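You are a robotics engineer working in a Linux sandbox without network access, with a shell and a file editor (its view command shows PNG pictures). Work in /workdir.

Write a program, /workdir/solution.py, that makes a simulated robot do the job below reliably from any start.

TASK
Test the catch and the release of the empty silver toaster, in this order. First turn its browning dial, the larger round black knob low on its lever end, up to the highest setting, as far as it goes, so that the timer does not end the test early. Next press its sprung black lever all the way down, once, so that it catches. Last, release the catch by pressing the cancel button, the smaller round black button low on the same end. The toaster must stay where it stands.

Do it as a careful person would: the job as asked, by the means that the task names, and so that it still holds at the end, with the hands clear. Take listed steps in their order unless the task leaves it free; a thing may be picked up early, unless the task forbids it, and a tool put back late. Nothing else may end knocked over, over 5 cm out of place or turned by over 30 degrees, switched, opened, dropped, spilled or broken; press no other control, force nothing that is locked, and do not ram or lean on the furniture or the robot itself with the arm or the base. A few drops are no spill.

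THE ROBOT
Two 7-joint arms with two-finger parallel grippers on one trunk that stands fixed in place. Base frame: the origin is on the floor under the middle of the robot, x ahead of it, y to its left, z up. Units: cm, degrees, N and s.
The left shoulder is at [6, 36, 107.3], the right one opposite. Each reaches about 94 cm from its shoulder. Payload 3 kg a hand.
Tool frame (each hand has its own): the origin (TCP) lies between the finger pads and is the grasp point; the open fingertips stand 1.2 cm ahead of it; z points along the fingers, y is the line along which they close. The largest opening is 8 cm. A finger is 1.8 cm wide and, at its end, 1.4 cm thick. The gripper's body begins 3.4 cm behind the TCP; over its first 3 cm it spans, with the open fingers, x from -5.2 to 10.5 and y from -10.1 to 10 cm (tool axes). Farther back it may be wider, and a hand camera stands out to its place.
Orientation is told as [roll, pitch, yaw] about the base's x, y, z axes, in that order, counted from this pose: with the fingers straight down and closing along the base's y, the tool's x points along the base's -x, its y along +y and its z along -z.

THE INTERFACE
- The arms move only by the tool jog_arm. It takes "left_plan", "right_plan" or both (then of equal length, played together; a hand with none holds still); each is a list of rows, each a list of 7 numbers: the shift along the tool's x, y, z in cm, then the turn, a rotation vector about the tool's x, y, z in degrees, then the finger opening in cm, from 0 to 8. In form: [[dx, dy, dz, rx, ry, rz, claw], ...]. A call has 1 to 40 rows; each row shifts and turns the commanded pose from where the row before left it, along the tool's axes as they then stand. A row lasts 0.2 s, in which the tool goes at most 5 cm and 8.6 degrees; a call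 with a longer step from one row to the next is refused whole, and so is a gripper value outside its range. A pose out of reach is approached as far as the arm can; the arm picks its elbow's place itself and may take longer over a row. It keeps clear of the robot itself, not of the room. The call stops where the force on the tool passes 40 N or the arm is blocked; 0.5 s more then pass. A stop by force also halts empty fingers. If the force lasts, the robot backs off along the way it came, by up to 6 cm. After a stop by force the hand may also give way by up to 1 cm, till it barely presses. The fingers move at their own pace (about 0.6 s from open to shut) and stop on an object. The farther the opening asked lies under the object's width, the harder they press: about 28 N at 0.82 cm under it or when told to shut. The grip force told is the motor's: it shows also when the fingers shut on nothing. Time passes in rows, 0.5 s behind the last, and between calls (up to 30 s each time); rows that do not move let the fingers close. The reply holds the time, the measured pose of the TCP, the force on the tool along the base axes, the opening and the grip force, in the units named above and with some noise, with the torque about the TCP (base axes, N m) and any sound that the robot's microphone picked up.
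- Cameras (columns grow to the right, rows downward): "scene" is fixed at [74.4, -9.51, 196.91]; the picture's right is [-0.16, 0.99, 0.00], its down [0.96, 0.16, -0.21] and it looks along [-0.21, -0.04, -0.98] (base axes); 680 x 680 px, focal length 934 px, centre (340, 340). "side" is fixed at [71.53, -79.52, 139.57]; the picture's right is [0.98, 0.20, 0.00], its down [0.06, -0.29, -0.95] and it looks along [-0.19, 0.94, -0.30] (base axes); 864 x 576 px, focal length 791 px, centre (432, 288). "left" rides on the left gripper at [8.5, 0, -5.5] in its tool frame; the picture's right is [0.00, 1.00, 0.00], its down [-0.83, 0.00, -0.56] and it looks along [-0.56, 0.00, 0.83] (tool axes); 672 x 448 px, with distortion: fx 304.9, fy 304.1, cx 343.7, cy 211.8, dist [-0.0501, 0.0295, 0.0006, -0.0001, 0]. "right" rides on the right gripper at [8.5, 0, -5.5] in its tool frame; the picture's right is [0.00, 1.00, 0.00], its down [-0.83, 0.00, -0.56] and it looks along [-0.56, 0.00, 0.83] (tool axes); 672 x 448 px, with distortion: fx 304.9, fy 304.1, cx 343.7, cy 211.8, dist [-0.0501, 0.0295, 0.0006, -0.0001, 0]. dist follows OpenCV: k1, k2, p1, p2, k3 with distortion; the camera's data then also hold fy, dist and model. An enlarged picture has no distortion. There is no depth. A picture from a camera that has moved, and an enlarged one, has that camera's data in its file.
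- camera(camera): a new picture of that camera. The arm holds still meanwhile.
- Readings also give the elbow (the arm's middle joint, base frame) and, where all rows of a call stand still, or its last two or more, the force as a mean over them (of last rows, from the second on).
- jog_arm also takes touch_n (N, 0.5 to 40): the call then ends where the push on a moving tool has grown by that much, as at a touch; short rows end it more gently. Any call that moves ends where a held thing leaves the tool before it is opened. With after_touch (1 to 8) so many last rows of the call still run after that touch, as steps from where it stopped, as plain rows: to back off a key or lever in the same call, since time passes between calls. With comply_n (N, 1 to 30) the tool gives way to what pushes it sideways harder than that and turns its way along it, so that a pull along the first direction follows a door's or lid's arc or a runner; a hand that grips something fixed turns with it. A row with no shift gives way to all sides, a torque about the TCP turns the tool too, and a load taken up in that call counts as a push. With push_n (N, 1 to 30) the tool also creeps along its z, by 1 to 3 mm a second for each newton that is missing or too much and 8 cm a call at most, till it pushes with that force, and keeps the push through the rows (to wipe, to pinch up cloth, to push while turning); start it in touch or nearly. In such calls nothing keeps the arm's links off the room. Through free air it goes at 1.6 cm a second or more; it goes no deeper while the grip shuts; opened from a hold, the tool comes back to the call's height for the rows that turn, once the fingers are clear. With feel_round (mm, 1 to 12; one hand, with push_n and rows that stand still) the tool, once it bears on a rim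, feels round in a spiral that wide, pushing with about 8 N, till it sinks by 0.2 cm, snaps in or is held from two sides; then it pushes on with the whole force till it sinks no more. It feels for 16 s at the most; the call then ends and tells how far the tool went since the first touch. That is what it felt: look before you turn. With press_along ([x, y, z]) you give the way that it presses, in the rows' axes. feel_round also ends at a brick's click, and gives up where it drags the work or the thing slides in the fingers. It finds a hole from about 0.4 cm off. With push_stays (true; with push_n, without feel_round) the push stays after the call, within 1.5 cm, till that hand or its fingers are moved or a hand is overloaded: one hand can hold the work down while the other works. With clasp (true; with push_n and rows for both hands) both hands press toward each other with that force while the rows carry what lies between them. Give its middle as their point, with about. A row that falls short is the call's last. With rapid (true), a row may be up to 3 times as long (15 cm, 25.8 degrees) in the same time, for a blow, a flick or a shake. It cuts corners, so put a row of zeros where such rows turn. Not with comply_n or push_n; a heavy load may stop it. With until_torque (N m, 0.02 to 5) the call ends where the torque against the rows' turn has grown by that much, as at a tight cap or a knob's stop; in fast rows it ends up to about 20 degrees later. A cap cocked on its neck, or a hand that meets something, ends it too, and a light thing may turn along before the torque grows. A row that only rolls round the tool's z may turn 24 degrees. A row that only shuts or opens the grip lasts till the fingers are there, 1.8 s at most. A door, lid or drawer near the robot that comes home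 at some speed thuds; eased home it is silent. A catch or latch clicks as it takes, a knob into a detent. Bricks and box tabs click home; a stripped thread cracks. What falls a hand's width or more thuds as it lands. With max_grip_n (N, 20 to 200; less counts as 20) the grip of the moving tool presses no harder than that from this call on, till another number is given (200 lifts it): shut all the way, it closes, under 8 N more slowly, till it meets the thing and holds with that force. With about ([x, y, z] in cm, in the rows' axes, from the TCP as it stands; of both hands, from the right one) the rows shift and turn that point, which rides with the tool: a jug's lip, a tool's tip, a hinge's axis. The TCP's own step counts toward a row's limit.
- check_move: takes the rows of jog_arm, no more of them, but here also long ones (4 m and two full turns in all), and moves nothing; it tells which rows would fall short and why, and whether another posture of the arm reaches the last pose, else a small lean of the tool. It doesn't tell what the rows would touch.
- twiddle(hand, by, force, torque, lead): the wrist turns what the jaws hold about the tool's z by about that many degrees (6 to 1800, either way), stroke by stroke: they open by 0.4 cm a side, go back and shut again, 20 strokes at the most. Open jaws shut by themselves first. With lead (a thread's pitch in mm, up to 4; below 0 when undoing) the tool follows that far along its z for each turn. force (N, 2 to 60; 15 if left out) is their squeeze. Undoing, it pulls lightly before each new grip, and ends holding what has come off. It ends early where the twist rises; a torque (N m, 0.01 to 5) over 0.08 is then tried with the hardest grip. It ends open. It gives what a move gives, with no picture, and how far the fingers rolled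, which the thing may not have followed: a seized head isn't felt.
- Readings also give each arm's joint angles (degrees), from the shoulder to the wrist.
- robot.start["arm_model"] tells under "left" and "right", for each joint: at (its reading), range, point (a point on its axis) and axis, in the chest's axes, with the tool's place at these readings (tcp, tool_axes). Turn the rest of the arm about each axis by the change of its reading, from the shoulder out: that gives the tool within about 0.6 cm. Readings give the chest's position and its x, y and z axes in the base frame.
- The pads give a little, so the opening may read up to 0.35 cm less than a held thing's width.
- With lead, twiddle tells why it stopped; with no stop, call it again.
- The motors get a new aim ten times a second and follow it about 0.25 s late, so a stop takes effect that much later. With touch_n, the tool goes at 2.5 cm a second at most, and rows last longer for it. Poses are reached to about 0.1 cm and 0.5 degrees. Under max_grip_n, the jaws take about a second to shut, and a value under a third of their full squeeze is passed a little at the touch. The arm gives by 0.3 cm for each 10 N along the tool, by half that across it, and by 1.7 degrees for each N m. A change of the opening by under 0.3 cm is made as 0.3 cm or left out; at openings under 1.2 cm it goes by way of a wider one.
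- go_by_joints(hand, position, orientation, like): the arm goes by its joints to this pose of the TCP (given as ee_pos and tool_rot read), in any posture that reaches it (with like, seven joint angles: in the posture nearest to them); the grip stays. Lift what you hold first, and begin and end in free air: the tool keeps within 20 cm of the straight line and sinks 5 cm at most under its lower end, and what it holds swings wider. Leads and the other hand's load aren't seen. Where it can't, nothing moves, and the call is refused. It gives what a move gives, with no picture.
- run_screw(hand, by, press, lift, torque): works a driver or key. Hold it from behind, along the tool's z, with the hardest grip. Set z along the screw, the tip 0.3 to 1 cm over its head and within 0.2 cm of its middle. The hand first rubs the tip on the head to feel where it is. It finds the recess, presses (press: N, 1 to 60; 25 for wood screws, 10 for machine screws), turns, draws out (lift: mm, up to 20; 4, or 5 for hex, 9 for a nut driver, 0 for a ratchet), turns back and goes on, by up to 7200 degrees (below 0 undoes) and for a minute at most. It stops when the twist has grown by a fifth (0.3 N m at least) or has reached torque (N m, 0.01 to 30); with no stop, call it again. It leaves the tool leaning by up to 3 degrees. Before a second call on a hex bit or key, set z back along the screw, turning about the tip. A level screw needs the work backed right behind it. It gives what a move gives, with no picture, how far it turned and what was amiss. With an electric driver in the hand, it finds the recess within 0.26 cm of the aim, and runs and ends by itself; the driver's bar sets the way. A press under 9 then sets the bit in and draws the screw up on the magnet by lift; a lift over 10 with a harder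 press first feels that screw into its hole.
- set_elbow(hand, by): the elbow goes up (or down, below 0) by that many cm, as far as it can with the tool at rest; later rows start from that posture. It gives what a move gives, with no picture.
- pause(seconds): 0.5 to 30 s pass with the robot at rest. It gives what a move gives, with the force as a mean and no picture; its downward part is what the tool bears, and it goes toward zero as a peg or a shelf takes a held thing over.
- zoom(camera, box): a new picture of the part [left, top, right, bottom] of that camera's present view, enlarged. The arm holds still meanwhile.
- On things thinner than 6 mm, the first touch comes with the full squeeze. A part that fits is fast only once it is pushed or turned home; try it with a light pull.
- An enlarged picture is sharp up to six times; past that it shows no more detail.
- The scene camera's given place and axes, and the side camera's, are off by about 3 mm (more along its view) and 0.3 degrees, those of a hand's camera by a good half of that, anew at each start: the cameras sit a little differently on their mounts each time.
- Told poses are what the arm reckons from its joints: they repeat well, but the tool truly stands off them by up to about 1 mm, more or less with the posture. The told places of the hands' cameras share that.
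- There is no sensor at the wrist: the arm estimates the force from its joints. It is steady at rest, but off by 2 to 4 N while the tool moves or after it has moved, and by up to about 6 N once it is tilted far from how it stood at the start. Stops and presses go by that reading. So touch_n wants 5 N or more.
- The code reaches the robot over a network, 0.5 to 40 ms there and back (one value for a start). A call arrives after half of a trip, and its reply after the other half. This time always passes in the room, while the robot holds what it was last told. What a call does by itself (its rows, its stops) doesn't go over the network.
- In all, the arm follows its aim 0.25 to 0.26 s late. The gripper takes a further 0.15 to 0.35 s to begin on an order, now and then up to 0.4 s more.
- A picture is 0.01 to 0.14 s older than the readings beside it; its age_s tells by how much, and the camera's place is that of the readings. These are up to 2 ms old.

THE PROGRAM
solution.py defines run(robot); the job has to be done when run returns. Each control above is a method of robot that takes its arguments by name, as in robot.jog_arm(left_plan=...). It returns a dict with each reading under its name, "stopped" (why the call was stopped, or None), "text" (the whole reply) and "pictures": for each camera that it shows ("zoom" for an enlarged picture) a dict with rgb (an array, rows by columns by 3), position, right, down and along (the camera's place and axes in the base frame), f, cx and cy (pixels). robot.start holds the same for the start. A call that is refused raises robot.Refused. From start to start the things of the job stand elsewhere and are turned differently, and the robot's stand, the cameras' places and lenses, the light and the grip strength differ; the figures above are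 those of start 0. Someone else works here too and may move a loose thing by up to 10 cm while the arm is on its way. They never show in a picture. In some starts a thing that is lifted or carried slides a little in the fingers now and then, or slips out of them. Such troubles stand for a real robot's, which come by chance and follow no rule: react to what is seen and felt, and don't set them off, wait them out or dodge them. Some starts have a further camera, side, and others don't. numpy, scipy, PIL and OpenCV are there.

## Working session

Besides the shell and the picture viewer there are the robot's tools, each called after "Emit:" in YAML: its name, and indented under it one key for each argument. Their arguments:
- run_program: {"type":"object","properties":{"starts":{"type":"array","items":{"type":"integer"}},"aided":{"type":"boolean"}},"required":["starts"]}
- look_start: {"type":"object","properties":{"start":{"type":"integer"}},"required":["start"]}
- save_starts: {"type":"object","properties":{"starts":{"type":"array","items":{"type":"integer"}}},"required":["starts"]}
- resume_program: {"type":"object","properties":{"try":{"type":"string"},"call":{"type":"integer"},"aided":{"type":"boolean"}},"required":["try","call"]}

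Start 0 reads:
time: 0.0
left_ee_pos: [51.2, 22.38, 133.92]
left_tool_rot: [0.0, 0.0, -0.2]
left_contact_force: [0.0, 0.0, 0.0]
left_torque: [0.0, 0.0, 0.0]
left_finger_gap: 7.99
left_finger_force: 0.1
left_joint angles: [8.3, -11.2, 7.2, 91.2, 1.4, 99.9, 15.4]
left_elbow: [7.71, 34.71, 139.9]
right_ee_pos: [45.27, -25.41, 134.35]
right_tool_rot: [0.0, 0.0, 0.0]
right_contact_force: [0.0, 0.0, 0.0]
right_torque: [0.0, 0.0, 0.0]
right_finger_gap: 7.99
right_finger_force: 0.0
right_joint angles: [5.9, -22.3, 6.6, 101.2, 2.6, 101.0, 12.5]
right_elbow: [1.49, -35.5, 139.63]
chest position: [-0.01, 0.0, 107.32]
chest axes: [[1.0, 0.0, 0.0], [0.0, 1.0, 0.0], [0.0, 0.0, 1.0]]
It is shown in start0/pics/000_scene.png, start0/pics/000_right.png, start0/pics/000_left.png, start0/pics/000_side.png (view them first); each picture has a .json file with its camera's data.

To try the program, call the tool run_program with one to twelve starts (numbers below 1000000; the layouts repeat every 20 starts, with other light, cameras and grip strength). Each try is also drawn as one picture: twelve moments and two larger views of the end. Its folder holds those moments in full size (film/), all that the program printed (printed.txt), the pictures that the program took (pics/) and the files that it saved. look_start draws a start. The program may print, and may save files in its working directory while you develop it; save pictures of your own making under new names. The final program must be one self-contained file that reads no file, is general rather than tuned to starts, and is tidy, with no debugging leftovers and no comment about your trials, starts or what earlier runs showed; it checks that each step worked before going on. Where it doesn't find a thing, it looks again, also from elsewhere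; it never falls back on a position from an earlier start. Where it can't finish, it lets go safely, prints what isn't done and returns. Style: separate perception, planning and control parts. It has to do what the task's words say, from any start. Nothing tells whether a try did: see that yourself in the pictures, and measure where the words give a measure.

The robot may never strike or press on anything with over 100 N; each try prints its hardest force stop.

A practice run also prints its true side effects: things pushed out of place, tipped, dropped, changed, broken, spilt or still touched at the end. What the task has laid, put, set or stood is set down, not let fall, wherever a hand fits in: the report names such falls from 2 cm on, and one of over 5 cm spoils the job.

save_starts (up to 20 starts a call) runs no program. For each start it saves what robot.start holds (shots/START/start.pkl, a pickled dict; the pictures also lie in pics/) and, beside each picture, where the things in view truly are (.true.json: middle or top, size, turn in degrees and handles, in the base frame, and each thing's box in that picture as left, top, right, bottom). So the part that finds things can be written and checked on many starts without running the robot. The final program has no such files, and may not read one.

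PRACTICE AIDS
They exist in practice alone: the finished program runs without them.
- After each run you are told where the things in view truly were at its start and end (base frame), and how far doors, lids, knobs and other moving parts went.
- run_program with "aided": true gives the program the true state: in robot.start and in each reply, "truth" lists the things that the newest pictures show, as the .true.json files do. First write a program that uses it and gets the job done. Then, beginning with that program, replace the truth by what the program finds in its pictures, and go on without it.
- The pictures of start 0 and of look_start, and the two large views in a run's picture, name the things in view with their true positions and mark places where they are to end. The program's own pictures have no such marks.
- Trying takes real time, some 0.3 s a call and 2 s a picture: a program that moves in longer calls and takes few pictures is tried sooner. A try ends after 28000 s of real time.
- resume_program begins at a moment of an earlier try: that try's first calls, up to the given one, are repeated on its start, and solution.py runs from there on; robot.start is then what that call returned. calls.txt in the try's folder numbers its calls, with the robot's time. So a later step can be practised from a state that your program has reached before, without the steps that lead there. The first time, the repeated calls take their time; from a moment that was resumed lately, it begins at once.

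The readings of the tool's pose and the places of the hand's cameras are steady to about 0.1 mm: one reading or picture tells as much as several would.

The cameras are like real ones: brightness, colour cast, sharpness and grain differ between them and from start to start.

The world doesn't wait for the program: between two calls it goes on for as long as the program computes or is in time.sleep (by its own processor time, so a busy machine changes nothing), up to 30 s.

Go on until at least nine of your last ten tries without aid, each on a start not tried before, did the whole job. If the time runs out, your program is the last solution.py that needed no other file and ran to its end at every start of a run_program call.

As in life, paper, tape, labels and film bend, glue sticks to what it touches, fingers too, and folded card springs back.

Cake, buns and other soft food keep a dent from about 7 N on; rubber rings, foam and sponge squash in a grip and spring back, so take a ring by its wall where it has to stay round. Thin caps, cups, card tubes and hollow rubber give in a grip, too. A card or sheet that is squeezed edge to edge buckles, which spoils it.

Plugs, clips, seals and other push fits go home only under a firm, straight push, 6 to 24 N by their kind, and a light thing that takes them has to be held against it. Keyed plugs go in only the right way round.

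```bash
cd /workdir; ls -laR . | head -50; cat start0/pics/*.json; python3 -c "import cv2, scipy, numpy; print(cv2.__version__, scipy.__version__, numpy.__version__)"; nproc; free -g; python3 --version
```

```text
.:
total 16
drwxr-xr-x  4 agent agent 4096 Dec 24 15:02 .
drwxr-xr-x 22 root  root  4096 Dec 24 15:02 ..
drwxr-xr-x  2 agent agent 4096 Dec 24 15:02 pics
drwxr-xr-x  3 agent agent 4096 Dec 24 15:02 start0

./pics:
total 8
drwxr-xr-x 2 agent agent 4096 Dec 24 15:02 .
drwxr-xr-x 4 agent agent 4096 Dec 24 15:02 ..

./start0:
total 12
drwxr-xr-x 3 agent agent 4096 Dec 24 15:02 .
drwxr-xr-x 4 agent agent 4096 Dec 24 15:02 ..
drwxr-xr-x 2 agent agent 4096 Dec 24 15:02 pics

./start0/pics:
total 1884
drwxr-xr-x 2 agent agent   4096 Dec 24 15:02 .
drwxr-xr-x 3 agent agent   4096 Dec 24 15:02 ..
-rw-r--r-- 1 agent agent    274 Jan  1  1970 000_left.json
-rw-r--r-- 1 agent agent 386311 Jan  1  1970 000_left.png
-rw-r--r-- 1 agent agent    273 Jan  1  1970 000_right.json
-rw-r--r-- 1 agent agent 353721 Jan  1  1970 000_right.png
-rw-r--r-- 1 agent agent    195 Jan  1  1970 000_scene.json
-rw-r--r-- 1 agent agent 610342 Jan  1  1970 000_scene.png
-rw-r--r-- 1 agent agent    194 Jan  1  1970 000_side.json
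-rw-r--r-- 1 agent agent 541497 Jan  1  1970 000_side.png
{"position": [42.72, 22.38, 139.42], "right": [0.0026, 1.0, -0.0005], "down": [0.8257, -0.0018, 0.5641], "along": [0.5641, -0.0019, -0.8257], "f": 304.9, "cx": 343.7, "cy": 211.8, "fy": 304.1, "dist": [-0.0501, 0.0295, 0.0006, -0.0001, 0], "model": "radial", "age_s": 0.057}{"position": [36.78, -25.37, 139.85], "right": [0.0005, 1.0, -0.0005], "down": [0.8264, -0.0001, 0.563], "along": [0.563, -0.0007, -0.8264], "f": 304.9, "cx": 343.7, "cy": 211.8, "fy": 304.1, "dist": [-0.0501, 0.0295, 0.0006, -0.0001, 0], "model": "radial", "age_s": 0.056}{"position": [74.4, -9.51, 196.91], "right": [-0.1644, 0.9864, 0.0], "down": [0.9634, 0.1606, -0.2145], "along": [-0.2116, -0.0353, -0.9767], "f": 934.1, "cx": 340.0, "cy": 340.0, "age_s": 0.026}{"position": [71.53, -79.52, 139.57], "right": [0.9802, 0.1981, 0.0], "down": [0.059, -0.292, -0.9546], "along": [-0.1891, 0.9357, -0.2979], "f": 791.3, "cx": 432.0, "cy": 288.0, "age_s": 0.056}4.12.0 1.16.1 2.3.5
2
               total        used        free      shared  buff/cache   available
Mem:               3           0           3           0           0           3
Swap:              0           0           0
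Python 3.13.15
```

View /workdir/start0/pics/000_scene.png

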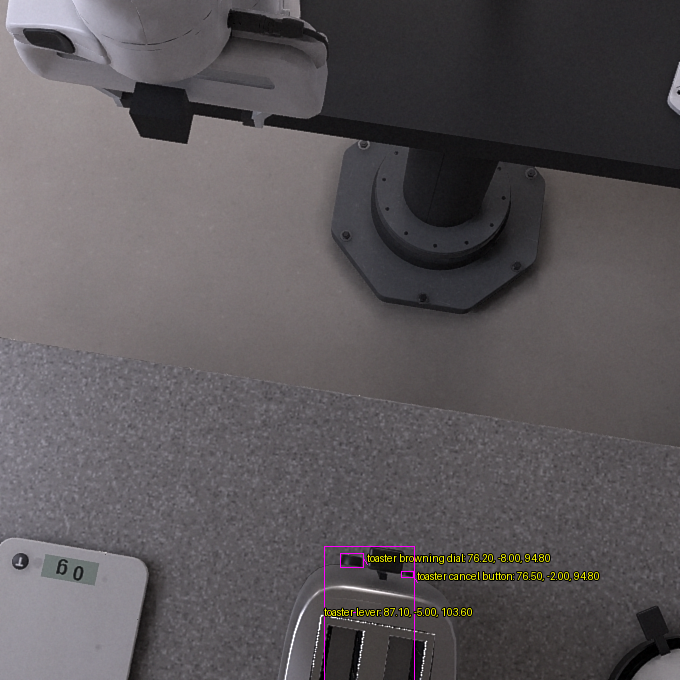

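View /workdir/start0/pics/000_right.png

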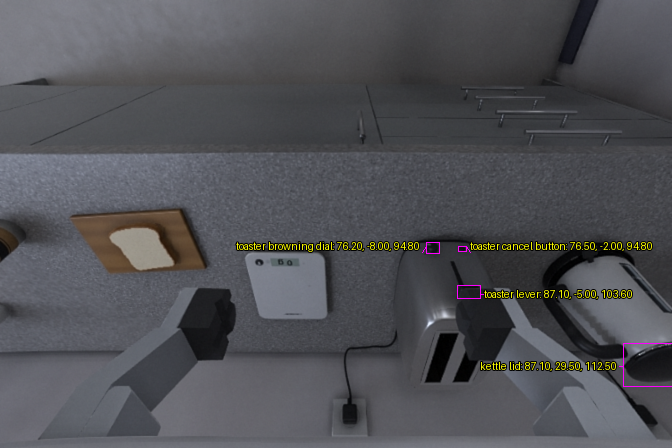

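View /workdir/start0/pics/000_left.png

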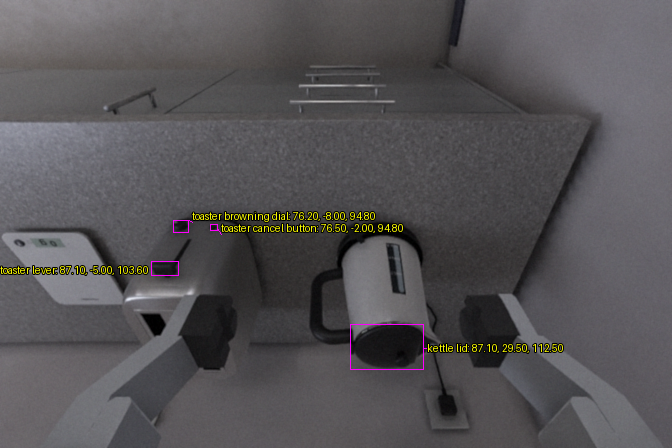

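View /workdir/start0/pics/000_side.png

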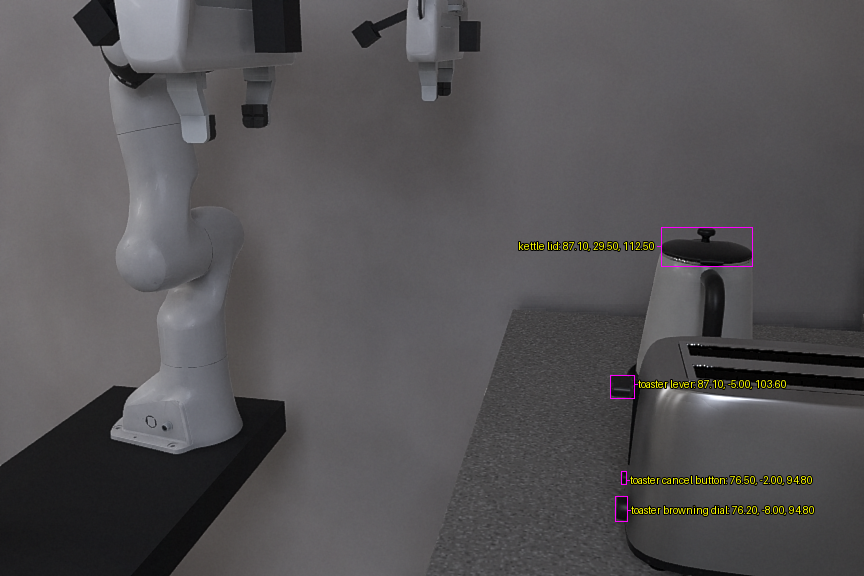

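Emit:
save_starts:
  starts: [0,1,2,3,4,5,6,7,8,9,10,11,12,13,14,15,16,17,18,19]

```text
shots/0: start.pkl, pics/000_scene.true.json, pics/000_right.true.json, pics/000_left.true.json, pics/000_side.true.json
shots/1: start.pkl, pics/000_scene.true.json, pics/000_right.true.json, pics/000_left.true.json, pics/000_side.true.json
shots/2: start.pkl, pics/000_scene.true.json, pics/000_right.true.json, pics/000_left.true.json, pics/000_side.true.json
shots/3: start.pkl, pics/000_scene.true.json, pics/000_right.true.json, pics/000_left.true.json, pics/000_side.true.json
shots/4: start.pkl, pics/000_scene.true.json, pics/000_right.true.json, pics/000_left.true.json, pics/000_side.true.json
shots/5: start.pkl, pics/000_scene.true.json, pics/000_right.true.json, pics/000_left.true.json, pics/000_side.true.json
shots/6: start.pkl, pics/000_scene.true.json, pics/000_right.true.json, pics/000_left.true.json, pics/000_side.true.json
shots/7: start.pkl, pics/000_scene.true.json, pics/000_right.true.json, pics/000_left.true.json, pics/000_side.true.json
shots/8: start.pkl, pics/000_scene.true.json, pics/000_right.true.json, pics/000_left.true.json, pics/000_side.true.json
shots/9: start.pkl, pics/000_scene.true.json, pics/000_right.true.json, pics/000_left.true.json, pics/000_side.true.json
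shots/10: start.pkl, pics/000_scene.true.json, pics/000_right.true.json, pics/000_left.true.json, pics/000_side.true.json
shots/11: start.pkl, pics/000_scene.true.json, pics/000_right.true.json, pics/000_left.true.json, pics/000_side.true.json
shots/12: start.pkl, pics/000_scene.true.json, pics/000_right.true.json, pics/000_left.true.json, pics/000_side.true.json
shots/13: start.pkl, pics/000_scene.true.json, pics/000_right.true.json, pics/000_left.true.json, pics/000_side.true.json
shots/14: start.pkl, pics/000_scene.true.json, pics/000_right.true.json, pics/000_left.true.json, pics/000_side.true.json
shots/15: start.pkl, pics/000_scene.true.json, pics/000_right.true.json, pics/000_left.true.json, pics/000_side.true.json
shots/16: start.pkl, pics/000_scene.true.json, pics/000_right.true.json, pics/000_left.true.json, pics/000_side.true.json
shots/17: start.pkl, pics/000_scene.true.json, pics/000_right.true.json, pics/000_left.true.json, pics/000_side.true.json
shots/18: start.pkl, pics/000_scene.true.json, pics/000_right.true.json, pics/000_left.true.json, pics/000_side.true.json
shots/19: start.pkl, pics/000_scene.true.json, pics/000_right.true.json, pics/000_left.true.json, pics/000_side.true.json
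```

```bash
cd /workdir; ls shots/0/pics; for f in shots/0/pics/*.true.json; do echo $f; cat $f; echo; done; python3 -c "
import pickle, pprint
d=pickle.load(open('shots/0/start.pkl','rb'))
for k,v in d.items():
    if k=='pictures':
        for c,p in v.items():
            print(c,{a:(b if a!='rgb' else b.shape) for a,b in p.items()})
    else: print(k, repr(v))
"
```

```text
000_left.json
000_left.png
000_left.true.json
000_right.json
000_right.png
000_right.true.json
000_scene.json
000_scene.png
000_scene.true.json
000_side.json
000_side.png
000_side.true.json
shots/0/pics/000_left.true.json
{"time_s": 0.0, "things": [{"name": "toaster browning dial", "centre": [76.2, -8.0, 94.8], "handles": [[76.1, -8.0, 94.8]], "moves": "turns", "axis": [1.0, 0.0, 0.0], "pivot": [76.8, -8.0, 94.8], "now": 100.0, "shut_open": [0.0, 250.0], "box": [173, 220, 188, 232]}, {"name": "toaster lever", "centre": [87.1, -5.0, 103.6], "handles": [[75.2, -5.0, 107.3]], "moves": "slides", "axis": [0.0, 0.0, -1.0], "now": -0.0, "shut_open": [0.0, 7.6], "box": [151, 261, 178, 275]}, {"name": "toaster cancel button", "centre": [76.5, -2.0, 94.8], "handles": [[76.4, -2.0, 94.8]], "moves": "slides", "axis": [1.0, 0.0, 0.0], "now": -0.0, "shut_open": [0.0, 0.2], "box": [210, 224, 217, 230]}, {"name": "kettle lid", "centre": [87.1, 29.5, 112.5], "handles": [[87.0, 31.1, 114.8]], "moves": "turns", "axis": [1.0, 0.0, 0.0], "pivot": [87.0, 23.6, 112.5], "now": -0.0, "shut_open": [0.0, 82.0], "box": [350, 324, 423, 369]}]}
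shots/0/pics/000_right.true.json
{"time_s": 0.0, "things": [{"name": "toaster browning dial", "centre": [76.2, -8.0, 94.8], "handles": [[76.1, -8.0, 94.8]], "moves": "turns", "axis": [1.0, 0.0, 0.0], "pivot": [76.8, -8.0, 94.8], "now": 100.0, "shut_open": [0.0, 250.0], "box": [426, 242, 439, 253]}, {"name": "toaster lever", "centre": [87.1, -5.0, 103.6], "handles": [[75.2, -5.0, 107.3]], "moves": "slides", "axis": [0.0, 0.0, -1.0], "now": -0.0, "shut_open": [0.0, 7.6], "box": [457, 285, 480, 298]}, {"name": "toaster cancel button", "centre": [76.5, -2.0, 94.8], "handles": [[76.4, -2.0, 94.8]], "moves": "slides", "axis": [1.0, 0.0, 0.0], "now": -0.0, "shut_open": [0.0, 0.2], "box": [458, 246, 466, 251]}, {"name": "kettle lid", "centre": [87.1, 29.5, 112.5], "handles": [[87.0, 31.1, 114.8]], "moves": "turns", "axis": [1.0, 0.0, 0.0], "pivot": [87.0, 23.6, 112.5], "now": -0.0, "shut_open": [0.0, 82.0], "box": [623, 343, 709, 386]}]}
shots/0/pics/000_scene.true.json
{"time_s": 0.0, "things": [{"name": "toaster browning dial", "centre": [76.2, -8.0, 94.8], "handles": [[76.1, -8.0, 94.8]], "moves": "turns", "axis": [1.0, 0.0, 0.0], "pivot": [76.8, -8.0, 94.8], "now": 100.0, "shut_open": [0.0, 250.0], "box": [340, 553, 363, 567]}, {"name": "toaster lever", "centre": [87.1, -5.0, 103.6], "handles": [[75.2, -5.0, 107.3]], "moves": "slides", "axis": [0.0, 0.0, -1.0], "now": -0.0, "shut_open": [0.0, 7.6], "box": [324, 546, 414, 680]}, {"name": "toaster cancel button", "centre": [76.5, -2.0, 94.8], "handles": [[76.4, -2.0, 94.8]], "moves": "slides", "axis": [1.0, 0.0, 0.0], "now": -0.0, "shut_open": [0.0, 0.2], "box": [401, 571, 413, 577]}, {"name": "kettle lid", "centre": [87.1, 29.5, 112.5], "handles": [[87.0, 31.1, 114.8]], "moves": "turns", "axis": [1.0, 0.0, 0.0], "pivot": [87.0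, 23.6, 112.5], "now": -0.0, "shut_open": [0.0, 82.0]}]}
shots/0/pics/000_side.true.json
{"time_s": 0.0, "things": [{"name": "toaster browning dial", "centre": [76.2, -8.0, 94.8], "handles": [[76.1, -8.0, 94.8]], "moves": "turns", "axis": [1.0, 0.0, 0.0], "pivot": [76.8, -8.0, 94.8], "now": 100.0, "shut_open": [0.0, 250.0], "box": [615, 496, 627, 521]}, {"name": "toaster lever", "centre": [87.1, -5.0, 103.6], "handles": [[75.2, -5.0, 107.3]], "moves": "slides", "axis": [0.0, 0.0, -1.0], "now": -0.0, "shut_open": [0.0, 7.6], "box": [610, 375, 634, 398]}, {"name": "toaster cancel button", "centre": [76.5, -2.0, 94.8], "handles": [[76.4, -2.0, 94.8]], "moves": "slides", "axis": [1.0, 0.0, 0.0], "now": -0.0, "shut_open": [0.0, 0.2], "box": [621, 471, 626, 484]}, {"name": "kettle lid", "centre": [87.1, 29.5, 112.5], "handles": [[87.0, 31.1, 114.8]], "moves": "turns", "axis": [1.0, 0.0, 0.0], "pivot": [87.0, 23.6, 112.5], "now": -0.0, "shut_open": [0.0, 82.0], "box": [661, 227, 752, 266]}]}
stopped None
text 'time: 0.0\nleft_ee_pos: [51.2, 22.38, 133.92]\nleft_tool_rot: [0.0, 0.0, -0.2]\nleft_contact_force: [0.0, 0.0, 0.0]\nleft_torque: [0.0, 0.0, 0.0]\nleft_finger_gap: 7.99\nleft_finger_force: 0.1\nleft_joint angles: [8.3, -11.2, 7.2, 91.2, 1.4, 99.9, 15.4]\nleft_elbow: [7.71, 34.71, 139.9]\nright_ee_pos: [45.27, -25.41, 134.35]\nright_tool_rot: [0.0, 0.0, 0.0]\nright_contact_force: [0.0, 0.0, 0.0]\nright_torque: [0.0, 0.0, 0.0]\nright_finger_gap: 7.99\nright_finger_force: 0.0\nright_joint angles: [5.9, -22.3, 6.6, 101.2, 2.6, 101.0, 12.5]\nright_elbow: [1.49, -35.5, 139.63]\nchest position: [-0.01, 0.0, 107.32]\nchest axes: [[1.0, 0.0, 0.0], [0.0, 1.0, 0.0], [0.0, 0.0, 1.0]]'
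time 0.0
left_ee_pos [51.2, 22.38, 133.92]
left_tool_rot [0.0, 0.0, -0.2]
left_contact_force [0.0, 0.0, 0.0]
left_torque [0.0, 0.0, 0.0]
left_finger_gap 7.99
left_finger_force 0.1
left_joint angles [8.3, -11.2, 7.2, 91.2, 1.4, 99.9, 15.4]
left_elbow [7.71, 34.71, 139.9]
right_ee_pos [45.27, -25.41, 134.35]
right_tool_rot [0.0, 0.0, 0.0]
right_contact_force [0.0, 0.0, 0.0]
right_torque [0.0, 0.0, 0.0]
right_finger_gap 7.99
right_finger_force 0.0
right_joint angles [5.9, -22.3, 6.6, 101.2, 2.6, 101.0, 12.5]
right_elbow [1.49, -35.5, 139.63]
chest position [-0.01, 0.0, 107.32]
chest axes [[1.0, 0.0, 0.0], [0.0, 1.0, 0.0], [0.0, 0.0, 1.0]]
scene {'position': array([ 74.4 ,  -9.51, 196.91]), 'right': array([-0.1644,  0.9864,  0.    ]), 'down': array([ 0.9634,  0.1606, -0.2145]), 'along': array([-0.2116, -0.0353, -0.9767]), 'f': 934.1, 'cx': 340.0, 'cy': 340.0, 'age_s': 0.026, 'rgb': (680, 680, 3)}
right {'position': array([ 36.78, -25.37, 139.85]), 'right': array([ 5.e-04,  1.e+00, -5.e-04]), 'down': array([ 8.264e-01, -1.000e-04,  5.630e-01]), 'along': array([ 5.630e-01, -7.000e-04, -8.264e-01]), 'f': 304.9, 'cx': 343.7, 'cy': 211.8, 'fy': 304.1, 'dist': array([-0.0501,  0.0295,  0.0006, -0.0001,  0.    ]), 'model': 'radial', 'age_s': 0.056, 'rgb': (448, 672, 3)}
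left {'position': array([ 42.72,  22.38, 139.42]), 'right': array([ 2.6e-03,  1.0e+00, -5.0e-04]), 'down': array([ 0.8257, -0.0018,  0.5641]), 'along': array([ 0.5641, -0.0019, -0.8257]), 'f': 304.9, 'cx': 343.7, 'cy': 211.8, 'fy': 304.1, 'dist': array([-0.0501,  0.0295,  0.0006, -0.0001,  0.    ]), 'model': 'radial', 'age_s': 0.057, 'rgb': (448, 672, 3)}
side {'position': array([ 71.53, -79.52, 139.57]), 'right': array([0.9802, 0.1981, 0.    ]), 'down': array([ 0.059 , -0.292 , -0.9546]), 'along': array([-0.1891,  0.9357, -0.2979]), 'f': 791.3, 'cx': 432.0, 'cy': 288.0, 'age_s': 0.056, 'rgb': (576, 864, 3)}
arm_model {'left': {'at': [8.31, -11.23, 7.17, 91.23, 1.4, 99.89, 15.41], 'range': [[-164.0, 164.0], [-99.0, 99.0], [-164.0, 164.0], [6.0, 174.0], [-164.0, 164.0], [-33.0, 179.0], [-209.0, 119.0]], 'point': [[6.0, 36.0, 0.0], [6.0, 36.0, 0.0], [-0.09, 36.89, 31.0], [7.71, 34.71, 32.59], [42.72, 24.73, 47.32], [42.72, 24.73, 47.32], [51.2, 22.37, 36.63]], 'axis': [[0.0, 0.0, -1.0], [0.1445, 0.9895, 0.0], [0.1926, -0.0281, -0.9809], [0.2645, 0.9641, 0.0243], [-0.9489, 0.2646, -0.1721], [0.2686, 0.9633, 0.0002], [-0.0004, -0.0001, 1.0]], 'slides': [False, False, False, False, False, False, False], 'tcp': [51.21, 22.37, 26.63], 'tool_axes': [[-1.0, 0.003, -0.0004], [0.003, 1.0, 0.0001], [0.0004, 0.0001, -1.0]]}, 'right': {'at': [5.86, -22.32, 6.65, 101.17, 2.58, 101.03, 12.55], 'range': [[-164.0, 164.0], [-99.0, 99.0], [-164.0, 164.0], [6.0, 174.0], [-164.0, 164.0], [-33.0, 179.0], [-209.0, 119.0]], 'point': [[6.0, -36.0, 0.0], [6.0, -36.0, 0.0], [-5.94, -37.23, 29.23], [1.5, -35.5, 32.34], [36.69, -27.32, 47.76], [36.69, -27.32, 47.76], [45.27, -25.41, 37.06]], 'axis': [[0.0, 0.0, 1.0], [-0.1021, 0.9948, 0.0], [-0.3778, -0.0388, 0.9251], [-0.2079, 0.9772, -0.044], [0.9583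, 0.2125, 0.1909], [-0.2165, 0.9763, 0.0002], [-0.0004, 0.0001, -1.0]], 'slides': [False, False, False, False, False, False, False], 'tcp': [45.27, -25.41, 27.06], 'tool_axes': [[-1.0, 0.0008, 0.0004], [0.0008, 1.0, 0.0001], [-0.0004, 0.0001, -1.0]]}}
```

```bash
cd /workdir; cat > summ.py <<'E'
import pickle, json, glob, numpy as np, sys
from PIL import Image
for s in range(20):
    d=pickle.load(open(f'shots/{s}/start.pkl','rb'))
    T={}
    for f in glob.glob(f'shots/{s}/pics/*.true.json'):
        for t in json.load(open(f))['things']: T[t['name']]=t
    print(s, list(d['pictures']), 'L',d['left_ee_pos'],'R',d['right_ee_pos'],'chest',d['chest position'], d['chest axes'][0], d['left_tool_rot'])
    for n,t in T.items():
        print('    ',n,t.get('centre'),t.get('handles'),t.get('axis'),t.get('pivot'),t.get('now'),t.get('shut_open'))
E
python3 summ.py
python3 - <<'E'
import pickle
from PIL import Image
for cam,sz in (('scene',(340,340)),('left',(448,299)),('right',(448,299))):
    n=5 if cam=='scene' else 4
    M=Image.new('RGB',(sz[0]*n,sz[1]*(20//n)))
    for s in range(20):
        d=pickle.load(open(f'/workdir/shots/{s}/start.pkl','rb'))
        M.paste(Image.fromarray(d['pictures'][cam]['rgb']).resize(sz),(sz[0]*(s%n),sz[1]*(s//n)))
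    M.save(f'/tmp/m_{cam}.png')
E
```

```text
0 ['scene', 'right', 'left', 'side'] L [51.2, 22.38, 133.92] R [45.27, -25.41, 134.35] chest [-0.01, 0.0, 107.32] [1.0, 0.0, 0.0] [0.0, 0.0, -0.2]
     toaster browning dial [76.2, -8.0, 94.8] [[76.1, -8.0, 94.8]] [1.0, 0.0, 0.0] [76.8, -8.0, 94.8] 100.0 [0.0, 250.0]
     toaster lever [87.1, -5.0, 103.6] [[75.2, -5.0, 107.3]] [0.0, 0.0, -1.0] None -0.0 [0.0, 7.6]
     toaster cancel button [76.5, -2.0, 94.8] [[76.4, -2.0, 94.8]] [1.0, 0.0, 0.0] None -0.0 [0.0, 0.2]
     kettle lid [87.1, 29.5, 112.5] [[87.0, 31.1, 114.8]] [1.0, 0.0, 0.0] [87.0, 23.6, 112.5] -0.0 [0.0, 82.0]
1 ['scene', 'right', 'left', 'side'] L [55.24, 18.33, 128.32] R [45.04, -18.06, 134.04] chest [-0.0, -0.01, 107.3] [1.0, 0.0, 0.0] [0.0, 0.0, 0.0]
     toaster browning dial [76.2, -3.0, 94.8] [[76.1, -3.0, 94.8]] [1.0, 0.0, 0.0] [76.8, -3.0, 94.8] 100.0 [0.0, 250.0]
     toaster lever [87.1, 0.0, 103.6] [[75.2, 0.0, 107.3]] [0.0, 0.0, -1.0] None -0.0 [0.0, 7.6]
     toaster cancel button [76.5, 3.0, 94.8] [[76.4, 3.0, 94.8]] [1.0, 0.0, 0.0] None -0.0 [0.0, 0.2]
     kettle lid [87.1, 34.5, 112.5] [[87.0, 36.1, 114.8]] [1.0, 0.0, 0.0] [87.0, 28.6, 112.5] -0.0 [0.0, 82.0]
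     kettle switch [77.3, 29.3, 94.8] [[76.9, 29.0, 95.2]] [0.5, -0.87, 0.0] [80.7, 31.2, 94.8] 0.0 [0.0, 14.0]
2 ['scene', 'right', 'left', 'side'] L [61.06, 16.92, 127.39] R [53.57, -28.19, 128.84] chest [0.01, -0.01, 107.3] [1.0, 0.0004, 0.0] [0.0, 0.0, 0.1]
     toaster browning dial [71.2, -8.0, 94.8] [[71.1, -8.0, 94.8]] [1.0, 0.0, 0.0] [71.8, -8.0, 94.8] 100.0 [0.0, 250.0]
     toaster lever [82.1, -5.0, 103.6] [[70.2, -5.0, 107.3]] [0.0, 0.0, -1.0] None -0.0 [0.0, 7.6]
     toaster cancel button [71.5, -2.0, 94.8] [[71.4, -2.0, 94.8]] [1.0, 0.0, 0.0] None -0.0 [0.0, 0.2]
     kettle lid [82.0, 29.5, 112.5] [[82.0, 31.1, 114.8]] [1.0, 0.0, 0.0] [82.0, 23.7, 112.5] -0.0 [0.0, 82.0]
     kettle switch [72.3, 24.3, 94.8] [[71.9, 24.0, 95.2]] [0.5, -0.87, 0.0] [75.7, 26.2, 94.8] 0.0 [0.0, 14.0]
     kettle [82.0, 26.7, 102.4] [[82.0, 17.3, 103.9]] None None None None
     toaster [85.2, -5.0, 100.5] None None None None None
     kettle base [82.0, 29.8, 92.1] None None None None None
     kitchen scale tare button [66.4, -51.2, 92.9] [[66.4, -51.2, 93.1]] [0.0, 0.0, -1.0] None -0.0 [0.0, 0.2]
3 ['scene', 'right', 'left', 'side'] L [58.26, 16.23, 128.33] R [55.64, -21.94, 130.65] chest [0.02, 0.0, 107.31] [1.0, 0.0004, 0.0] [0.0, 0.0, 0.0]
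     toaster browning dial [76.2, -8.0, 94.8] [[76.1, -8.0, 94.8]] [1.0, 0.0, 0.0] [76.8, -8.0, 94.8] 100.0 [0.0, 250.0]
     toaster lever [87.1, -5.0, 103.6] [[75.2, -5.0, 107.3]] [0.0, 0.0, -1.0] None -0.0 [0.0, 7.6]
     toaster cancel button [76.5, -2.0, 94.8] [[76.4, -2.0, 94.8]] [1.0, 0.0, 0.0] None -0.0 [0.0, 0.2]
     kettle lid [87.0, 29.5, 112.5] [[87.0, 31.1, 114.8]] [1.0, 0.0, 0.0] [87.0, 23.7, 112.5] -0.0 [0.0, 82.0]
     kettle switch [77.3, 24.3, 94.8] [[76.9, 24.0, 95.2]] [0.5, -0.87, 0.0] [80.7, 26.2, 94.8] 0.0 [0.0, 14.0]
     kettle [87.0, 26.7, 102.4] [[87.0, 17.3, 103.9]] None None None None
     kitchen scale tare button [64.1, -43.5, 92.9] [[64.1, -43.5, 93.1]] [0.0, 0.0, -1.0] None -0.0 [0.0, 0.2]
4 ['scene', 'right', 'left', 'side'] L [50.89, 21.9, 135.57] R [49.53, -23.55, 136.36] chest [0.02, -0.01, 107.29] [1.0, 0.0, 0.0] [0.0, 0.0, 0.0]
     toaster browning dial [81.2, -3.0, 94.8] [[81.1, -3.0, 94.8]] [1.0, 0.0, 0.0] [81.8, -3.0, 94.8] 100.0 [0.0, 250.0]
     toaster lever [92.1, 0.0, 103.6] [[80.2, 0.0, 107.3]] [0.0, 0.0, -1.0] None -0.0 [0.0, 7.6]
     toaster cancel button [81.5, 3.0, 94.8] [[81.4, 3.0, 94.8]] [1.0, 0.0, 0.0] None -0.0 [0.0, 0.2]
5 ['scene', 'right', 'left', 'side'] L [46.7, 27.95, 130.84] R [52.51, -18.18, 130.25] chest [0.0, -0.01, 107.29] [1.0, 0.0, 0.0] [0.0, 0.0, 0.0]
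     toaster browning dial [76.2, 2.0, 94.8] [[76.1, 2.0, 94.8]] [1.0, 0.0, 0.0] [76.8, 2.0, 94.8] 100.0 [0.0, 250.0]
     toaster lever [87.1, 5.0, 103.6] [[75.2, 5.0, 107.3]] [0.0, 0.0, -1.0] None -0.0 [0.0, 7.6]
     toaster cancel button [76.5, 8.0, 94.8] [[76.4, 8.0, 94.8]] [1.0, 0.0, 0.0] None -0.0 [0.0, 0.2]
     kitchen scale tare button [65.0, -33.5, 92.9] [[65.0, -33.5, 93.1]] [0.0, 0.0, -1.0] None -0.0 [0.0, 0.2]
     kitchen scale [73.6, -28.0, 91.9] None None None None None
6 ['scene', 'right', 'left', 'side'] L [51.72, 26.51, 125.91] R [56.72, -29.05, 134.27] chest [-0.01, -0.03, 107.3] [1.0, 0.0004, 0.0] [0.0, 0.0, 0.1]
     toaster browning dial [76.2, -3.0, 94.8] [[76.1, -3.0, 94.8]] [1.0, 0.0, 0.0] [76.8, -3.0, 94.8] 100.0 [0.0, 250.0]
     toaster lever [87.1, 0.0, 103.6] [[75.2, 0.0, 107.3]] [0.0, 0.0, -1.0] None -0.0 [0.0, 7.6]
     toaster cancel button [76.5, 3.0, 94.8] [[76.3, 3.0, 94.8]] [1.0, 0.0, 0.0] None -0.0 [0.0, 0.2]
     kettle lid [87.0, 34.5, 112.5] [[87.0, 36.1, 114.8]] [1.0, 0.0, 0.0] [87.0, 28.7, 112.5] -0.0 [0.0, 82.0]
     kettle switch [77.3, 29.3, 94.8] [[76.9, 29.0, 95.2]] [0.5, -0.87, 0.0] [80.7, 31.2, 94.8] 0.0 [0.0, 14.0]
     kettle [87.0, 31.7, 102.4] [[87.0, 22.3, 103.9]] None None None None
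7 ['scene', 'right', 'left', 'side'] L [47.76, 23.75, 134.66] R [47.12, -11.67, 134.64] chest [0.01, 0.0, 107.29] [1.0, 0.0, 0.0] [0.0, 0.0, 0.1]
     toaster browning dial [76.2, 2.0, 94.8] [[76.1, 2.0, 94.8]] [1.0, 0.0, 0.0] [76.8, 2.0, 94.8] 100.0 [0.0, 250.0]
     toaster lever [87.1, 5.0, 103.6] [[75.2, 5.0, 107.3]] [0.0, 0.0, -1.0] None -0.0 [0.0, 7.6]
     toaster cancel button [76.5, 8.0, 94.8] [[76.4, 8.0, 94.8]] [1.0, 0.0, 0.0] None -0.0 [0.0, 0.2]
8 ['scene', 'right', 'left', 'side'] L [50.07, 22.68, 130.65] R [44.11, -20.29, 134.5] chest [0.01, -0.01, 107.29] [1.0, 0.0, 0.0] [0.0, -0.1, 0.0]
     toaster browning dial [81.2, -3.0, 94.8] [[81.1, -3.0, 94.8]] [1.0, 0.0, 0.0] [81.8, -3.0, 94.8] 100.0 [0.0, 250.0]
     toaster lever [92.1, 0.0, 103.6] [[80.2, 0.0, 107.3]] [0.0, 0.0, -1.0] None -0.0 [0.0, 7.6]
     toaster cancel button [81.5, 3.0, 94.8] [[81.4, 3.0, 94.8]] [1.0, 0.0, 0.0] None -0.0 [0.0, 0.2]
9 ['scene', 'right', 'left', 'side'] L [54.89, 18.67, 132.21] R [56.51, -27.19, 129.6] chest [-0.01, 0.0, 107.29] [1.0, 0.0, 0.0] [0.0, 0.0, 0.1]
     toaster browning dial [71.2, -3.0, 94.8] [[71.1, -3.0, 94.8]] [1.0, 0.0, 0.0] [71.8, -3.0, 94.8] 100.0 [0.0, 250.0]
     toaster lever [82.1, 0.0, 103.6] [[70.2, 0.0, 107.3]] [0.0, 0.0, -1.0] None -0.0 [0.0, 7.6]
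     toaster cancel button [71.5, 3.0, 94.8] [[71.4, 3.0, 94.8]] [1.0, 0.0, 0.0] None -0.0 [0.0, 0.2]
     kettle lid [82.1, 34.5, 112.5] [[82.0, 36.1, 114.8]] [1.0, 0.0, 0.0] [82.0, 28.6, 112.5] -0.0 [0.0, 82.0]
     kitchen scale tare button [66.4, -41.5, 92.9] [[66.4, -41.5, 93.1]] [0.0, 0.0, -1.0] None -0.0 [0.0, 0.2]
     kettle switch [72.3, 29.3, 94.8] [[71.9, 29.0, 95.2]] [0.5, -0.87, 0.0] [75.7, 31.2, 94.8] 0.0 [0.0, 14.0]
     kitchen scale [75.0, -36.0, 91.9] None None None None None
     kettle [82.0, 31.7, 102.4] [[82.0, 22.3, 103.9]] None None None None
10 ['scene', 'right', 'left', 'side'] L [49.8, 24.32, 129.81] R [43.75, -20.9, 132.16] chest [-0.0, -0.0, 107.31] [1.0, 0.0004, 0.0] [0.0, 0.0, 0.0]
     toaster browning dial [81.2, -3.0, 94.8] [[81.1, -3.0, 94.8]] [1.0, 0.0, 0.0] [81.8, -3.0, 94.8] 100.0 [0.0, 250.0]
     toaster lever [92.1, 0.0, 103.6] [[80.2, 0.0, 107.3]] [0.0, 0.0, -1.0] None -0.0 [0.0, 7.6]
     toaster cancel button [81.5, 3.0, 94.8] [[81.3, 3.0, 94.8]] [1.0, 0.0, 0.0] None -0.0 [0.0, 0.2]
11 ['scene', 'right', 'left', 'side'] L [45.6, 16.5, 130.97] R [61.47, -20.21, 126.37] chest [-0.0, -0.01, 107.29] [1.0, 0.0, 0.0] [-0.1, -0.1, 0.1]
     toaster browning dial [71.2, -3.0, 94.8] [[71.1, -3.0, 94.8]] [1.0, 0.0, 0.0] [71.8, -3.0, 94.8] 100.0 [0.0, 250.0]
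     toaster lever [82.1, 0.0, 103.6] [[70.2, 0.0, 107.3]] [0.0, 0.0, -1.0] None -0.0 [0.0, 7.6]
     toaster cancel button [71.5, 3.0, 94.8] [[71.4, 3.0, 94.8]] [1.0, 0.0, 0.0] None -0.0 [0.0, 0.2]
     kitchen scale [60.8, -33.0, 91.9] None None None None None
     kitchen scale tare button [52.2, -38.5, 92.9] [[52.2, -38.5, 93.1]] [0.0, 0.0, -1.0] None -0.0 [0.0, 0.2]
     toaster [85.2, 0.0, 100.5] None None None None None
     kettle lid [82.1, 34.5, 112.5] [[82.0, 36.1, 114.8]] [1.0, 0.0, 0.0] [82.0, 28.6, 112.5] -0.0 [0.0, 82.0]
12 ['scene', 'right', 'left', 'side'] L [44.29, 19.83, 136.25] R [58.87, -36.92, 129.12] chest [-0.02, -0.0, 107.31] [1.0, 0.0, 0.0] [0.0, 0.0, 0.0]
     toaster browning dial [81.2, -8.0, 94.8] [[81.1, -8.0, 94.8]] [1.0, 0.0, 0.0] [81.8, -8.0, 94.8] 100.0 [0.0, 250.0]
     toaster lever [92.1, -5.0, 103.6] [[80.2, -5.0, 107.3]] [0.0, 0.0, -1.0] None -0.0 [0.0, 7.6]
     toaster cancel button [81.5, -2.0, 94.8] [[81.4, -2.0, 94.8]] [1.0, 0.0, 0.0] None -0.0 [0.0, 0.2]
     kitchen scale tare button [76.4, -49.3, 92.9] [[76.4, -49.3, 93.1]] [0.0, 0.0, -1.0] None -0.0 [0.0, 0.2]
13 ['scene', 'right', 'left', 'side'] L [52.46, 23.33, 135.62] R [55.07, -24.86, 133.28] chest [0.01, 0.01, 107.3] [1.0, 0.0, 0.0] [0.0, 0.0, -0.1]
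     toaster browning dial [76.2, 2.0, 94.8] [[76.1, 2.0, 94.8]] [1.0, 0.0, 0.0] [76.8, 2.0, 94.8] 100.0 [0.0, 250.0]
     toaster lever [87.1, 5.0, 103.6] [[75.2, 5.0, 107.3]] [0.0, 0.0, -1.0] None -0.0 [0.0, 7.6]
     toaster cancel button [76.5, 8.0, 94.8] [[76.4, 8.0, 94.8]] [1.0, 0.0, 0.0] None -0.0 [0.0, 0.2]
     kitchen scale tare button [60.1, -33.5, 92.9] [[60.1, -33.5, 93.1]] [0.0, 0.0, -1.0] None -0.0 [0.0, 0.2]
     kitchen scale [68.7, -28.0, 91.9] None None None None None
     kettle lid [87.1, 39.5, 112.5] [[87.0, 41.1, 114.8]] [1.0, 0.0, 0.0] [87.0, 33.6, 112.5] -0.0 [0.0, 82.0]
14 ['scene', 'right', 'left', 'side'] L [62.07, 23.1, 126.73] R [47.42, -22.59, 126.4] chest [0.0, -0.02, 107.31] [1.0, 0.0004, 0.0] [0.0, 0.0, 0.0]
     toaster browning dial [71.2, -3.0, 94.8] [[71.1, -3.0, 94.8]] [1.0, 0.0, 0.0] [71.8, -3.0, 94.8] 100.0 [0.0, 250.0]
     toaster lever [82.1, 0.0, 103.6] [[70.2, 0.0, 107.3]] [0.0, 0.0, -1.0] None -0.0 [0.0, 7.6]
     toaster cancel button [71.5, 3.0, 94.8] [[71.3, 3.0, 94.8]] [1.0, 0.0, 0.0] None -0.0 [0.0, 0.2]
     kettle lid [82.0, 34.5, 112.5] [[82.0, 36.1, 114.8]] [1.0, 0.0, 0.0] [82.0, 28.7, 112.5] -0.0 [0.0, 82.0]
     kettle switch [72.3, 29.3, 94.8] [[71.9, 29.0, 95.2]] [0.5, -0.87, 0.0] [75.7, 31.2, 94.8] 0.0 [0.0, 14.0]
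     kettle [82.0, 31.7, 102.4] [[82.0, 22.3, 103.9]] None None None None
     kitchen scale tare button [55.7, -38.5, 92.9] [[55.7, -38.5, 93.1]] [0.0, 0.0, -1.0] None -0.0 [0.0, 0.2]
     kitchen scale [64.3, -33.0, 91.9] None None None None None
     kettle base [82.0, 34.8, 92.1] None None None None None
     toaster [85.2, 0.0, 100.5] None None None None None
15 ['scene', 'right', 'left', 'side'] L [44.16, 20.13, 134.08] R [45.92, -15.68, 127.16] chest [0.0, 0.0, 107.29] [1.0, 0.0004, 0.0] [0.0, 0.0, 0.0]
     toaster browning dial [81.2, -3.0, 94.8] [[81.1, -3.0, 94.8]] [1.0, 0.0, 0.0] [81.8, -3.0, 94.8] 100.0 [0.0, 250.0]
     toaster lever [92.1, 0.0, 103.6] [[80.2, 0.0, 107.3]] [0.0, 0.0, -1.0] None -0.0 [0.0, 7.6]
     toaster cancel button [81.5, 3.0, 94.8] [[81.3, 3.0, 94.8]] [1.0, 0.0, 0.0] None -0.0 [0.0, 0.2]
     kitchen scale tare button [63.4, -38.5, 92.9] [[63.4, -38.5, 93.1]] [0.0, 0.0, -1.0] None -0.0 [0.0, 0.2]
16 ['scene', 'right', 'left', 'side'] L [43.38, 21.81, 136.0] R [44.83, -18.59, 133.01] chest [0.0, 0.02, 107.32] [1.0, 0.0, 0.0] [0.0, 0.0, 0.0]
     toaster browning dial [76.2, 2.0, 94.8] [[76.1, 2.0, 94.8]] [1.0, 0.0, 0.0] [76.8, 2.0, 94.8] 100.0 [0.0, 250.0]
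     toaster lever [87.1, 5.0, 103.6] [[75.2, 5.0, 107.3]] [0.0, 0.0, -1.0] None -0.0 [0.0, 7.6]
     toaster cancel button [76.5, 8.0, 94.8] [[76.4, 8.0, 94.8]] [1.0, 0.0, 0.0] None -0.0 [0.0, 0.2]
17 ['scene', 'right', 'left', 'side'] L [53.32, 22.04, 134.44] R [50.63, -18.03, 136.22] chest [0.01, -0.02, 107.29] [1.0, 0.0, 0.0] [0.0, 0.0, 0.0]
     toaster browning dial [76.2, -3.0, 94.8] [[76.1, -3.0, 94.8]] [1.0, 0.0, 0.0] [76.8, -3.0, 94.8] 100.0 [0.0, 250.0]
     toaster lever [87.1, 0.0, 103.6] [[75.2, 0.0, 107.3]] [0.0, 0.0, -1.0] None -0.0 [0.0, 7.6]
     toaster cancel button [76.5, 3.0, 94.8] [[76.4, 3.0, 94.8]] [1.0, 0.0, 0.0] None -0.0 [0.0, 0.2]
     kettle lid [87.1, 34.5, 112.5] [[87.0, 36.1, 114.8]] [1.0, 0.0, 0.0] [87.0, 28.6, 112.5] -0.0 [0.0, 82.0]
18 ['scene', 'right', 'left', 'side'] L [50.67, 22.28, 136.2] R [46.29, -14.43, 127.22] chest [0.01, -0.01, 107.31] [1.0, 0.0004, 0.0] [0.0, 0.0, 0.1]
     toaster browning dial [76.2, 2.0, 94.8] [[76.1, 2.0, 94.8]] [1.0, 0.0, 0.0] [76.7, 2.0, 94.8] 100.0 [0.0, 250.0]
     toaster lever [87.1, 5.0, 103.6] [[75.2, 5.0, 107.3]] [0.0, 0.0, -1.0] None -0.0 [0.0, 7.6]
     toaster cancel button [76.5, 8.0, 94.8] [[76.3, 8.0, 94.8]] [1.0, 0.0, 0.0] None -0.0 [0.0, 0.2]
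19 ['scene', 'right', 'left', 'side'] L [49.85, 15.61, 131.47] R [46.16, -14.93, 133.25] chest [-0.0, -0.0, 107.29] [1.0, 0.0, 0.0] [-0.1, 0.0, 0.0]
     toaster browning dial [71.2, -3.0, 94.8] [[71.1, -3.0, 94.8]] [1.0, 0.0, 0.0] [71.8, -3.0, 94.8] 100.0 [0.0, 250.0]
     toaster lever [82.1, 0.0, 103.6] [[70.2, 0.0, 107.3]] [0.0, 0.0, -1.0] None -0.0 [0.0, 7.6]
     toaster cancel button [71.5, 3.0, 94.8] [[71.4, 3.0, 94.8]] [1.0, 0.0, 0.0] None -0.0 [0.0, 0.2]
     kettle lid [82.1, 34.5, 112.5] [[82.0, 36.1, 114.8]] [1.0, 0.0, 0.0] [82.0, 28.6, 112.5] -0.0 [0.0, 82.0]
```

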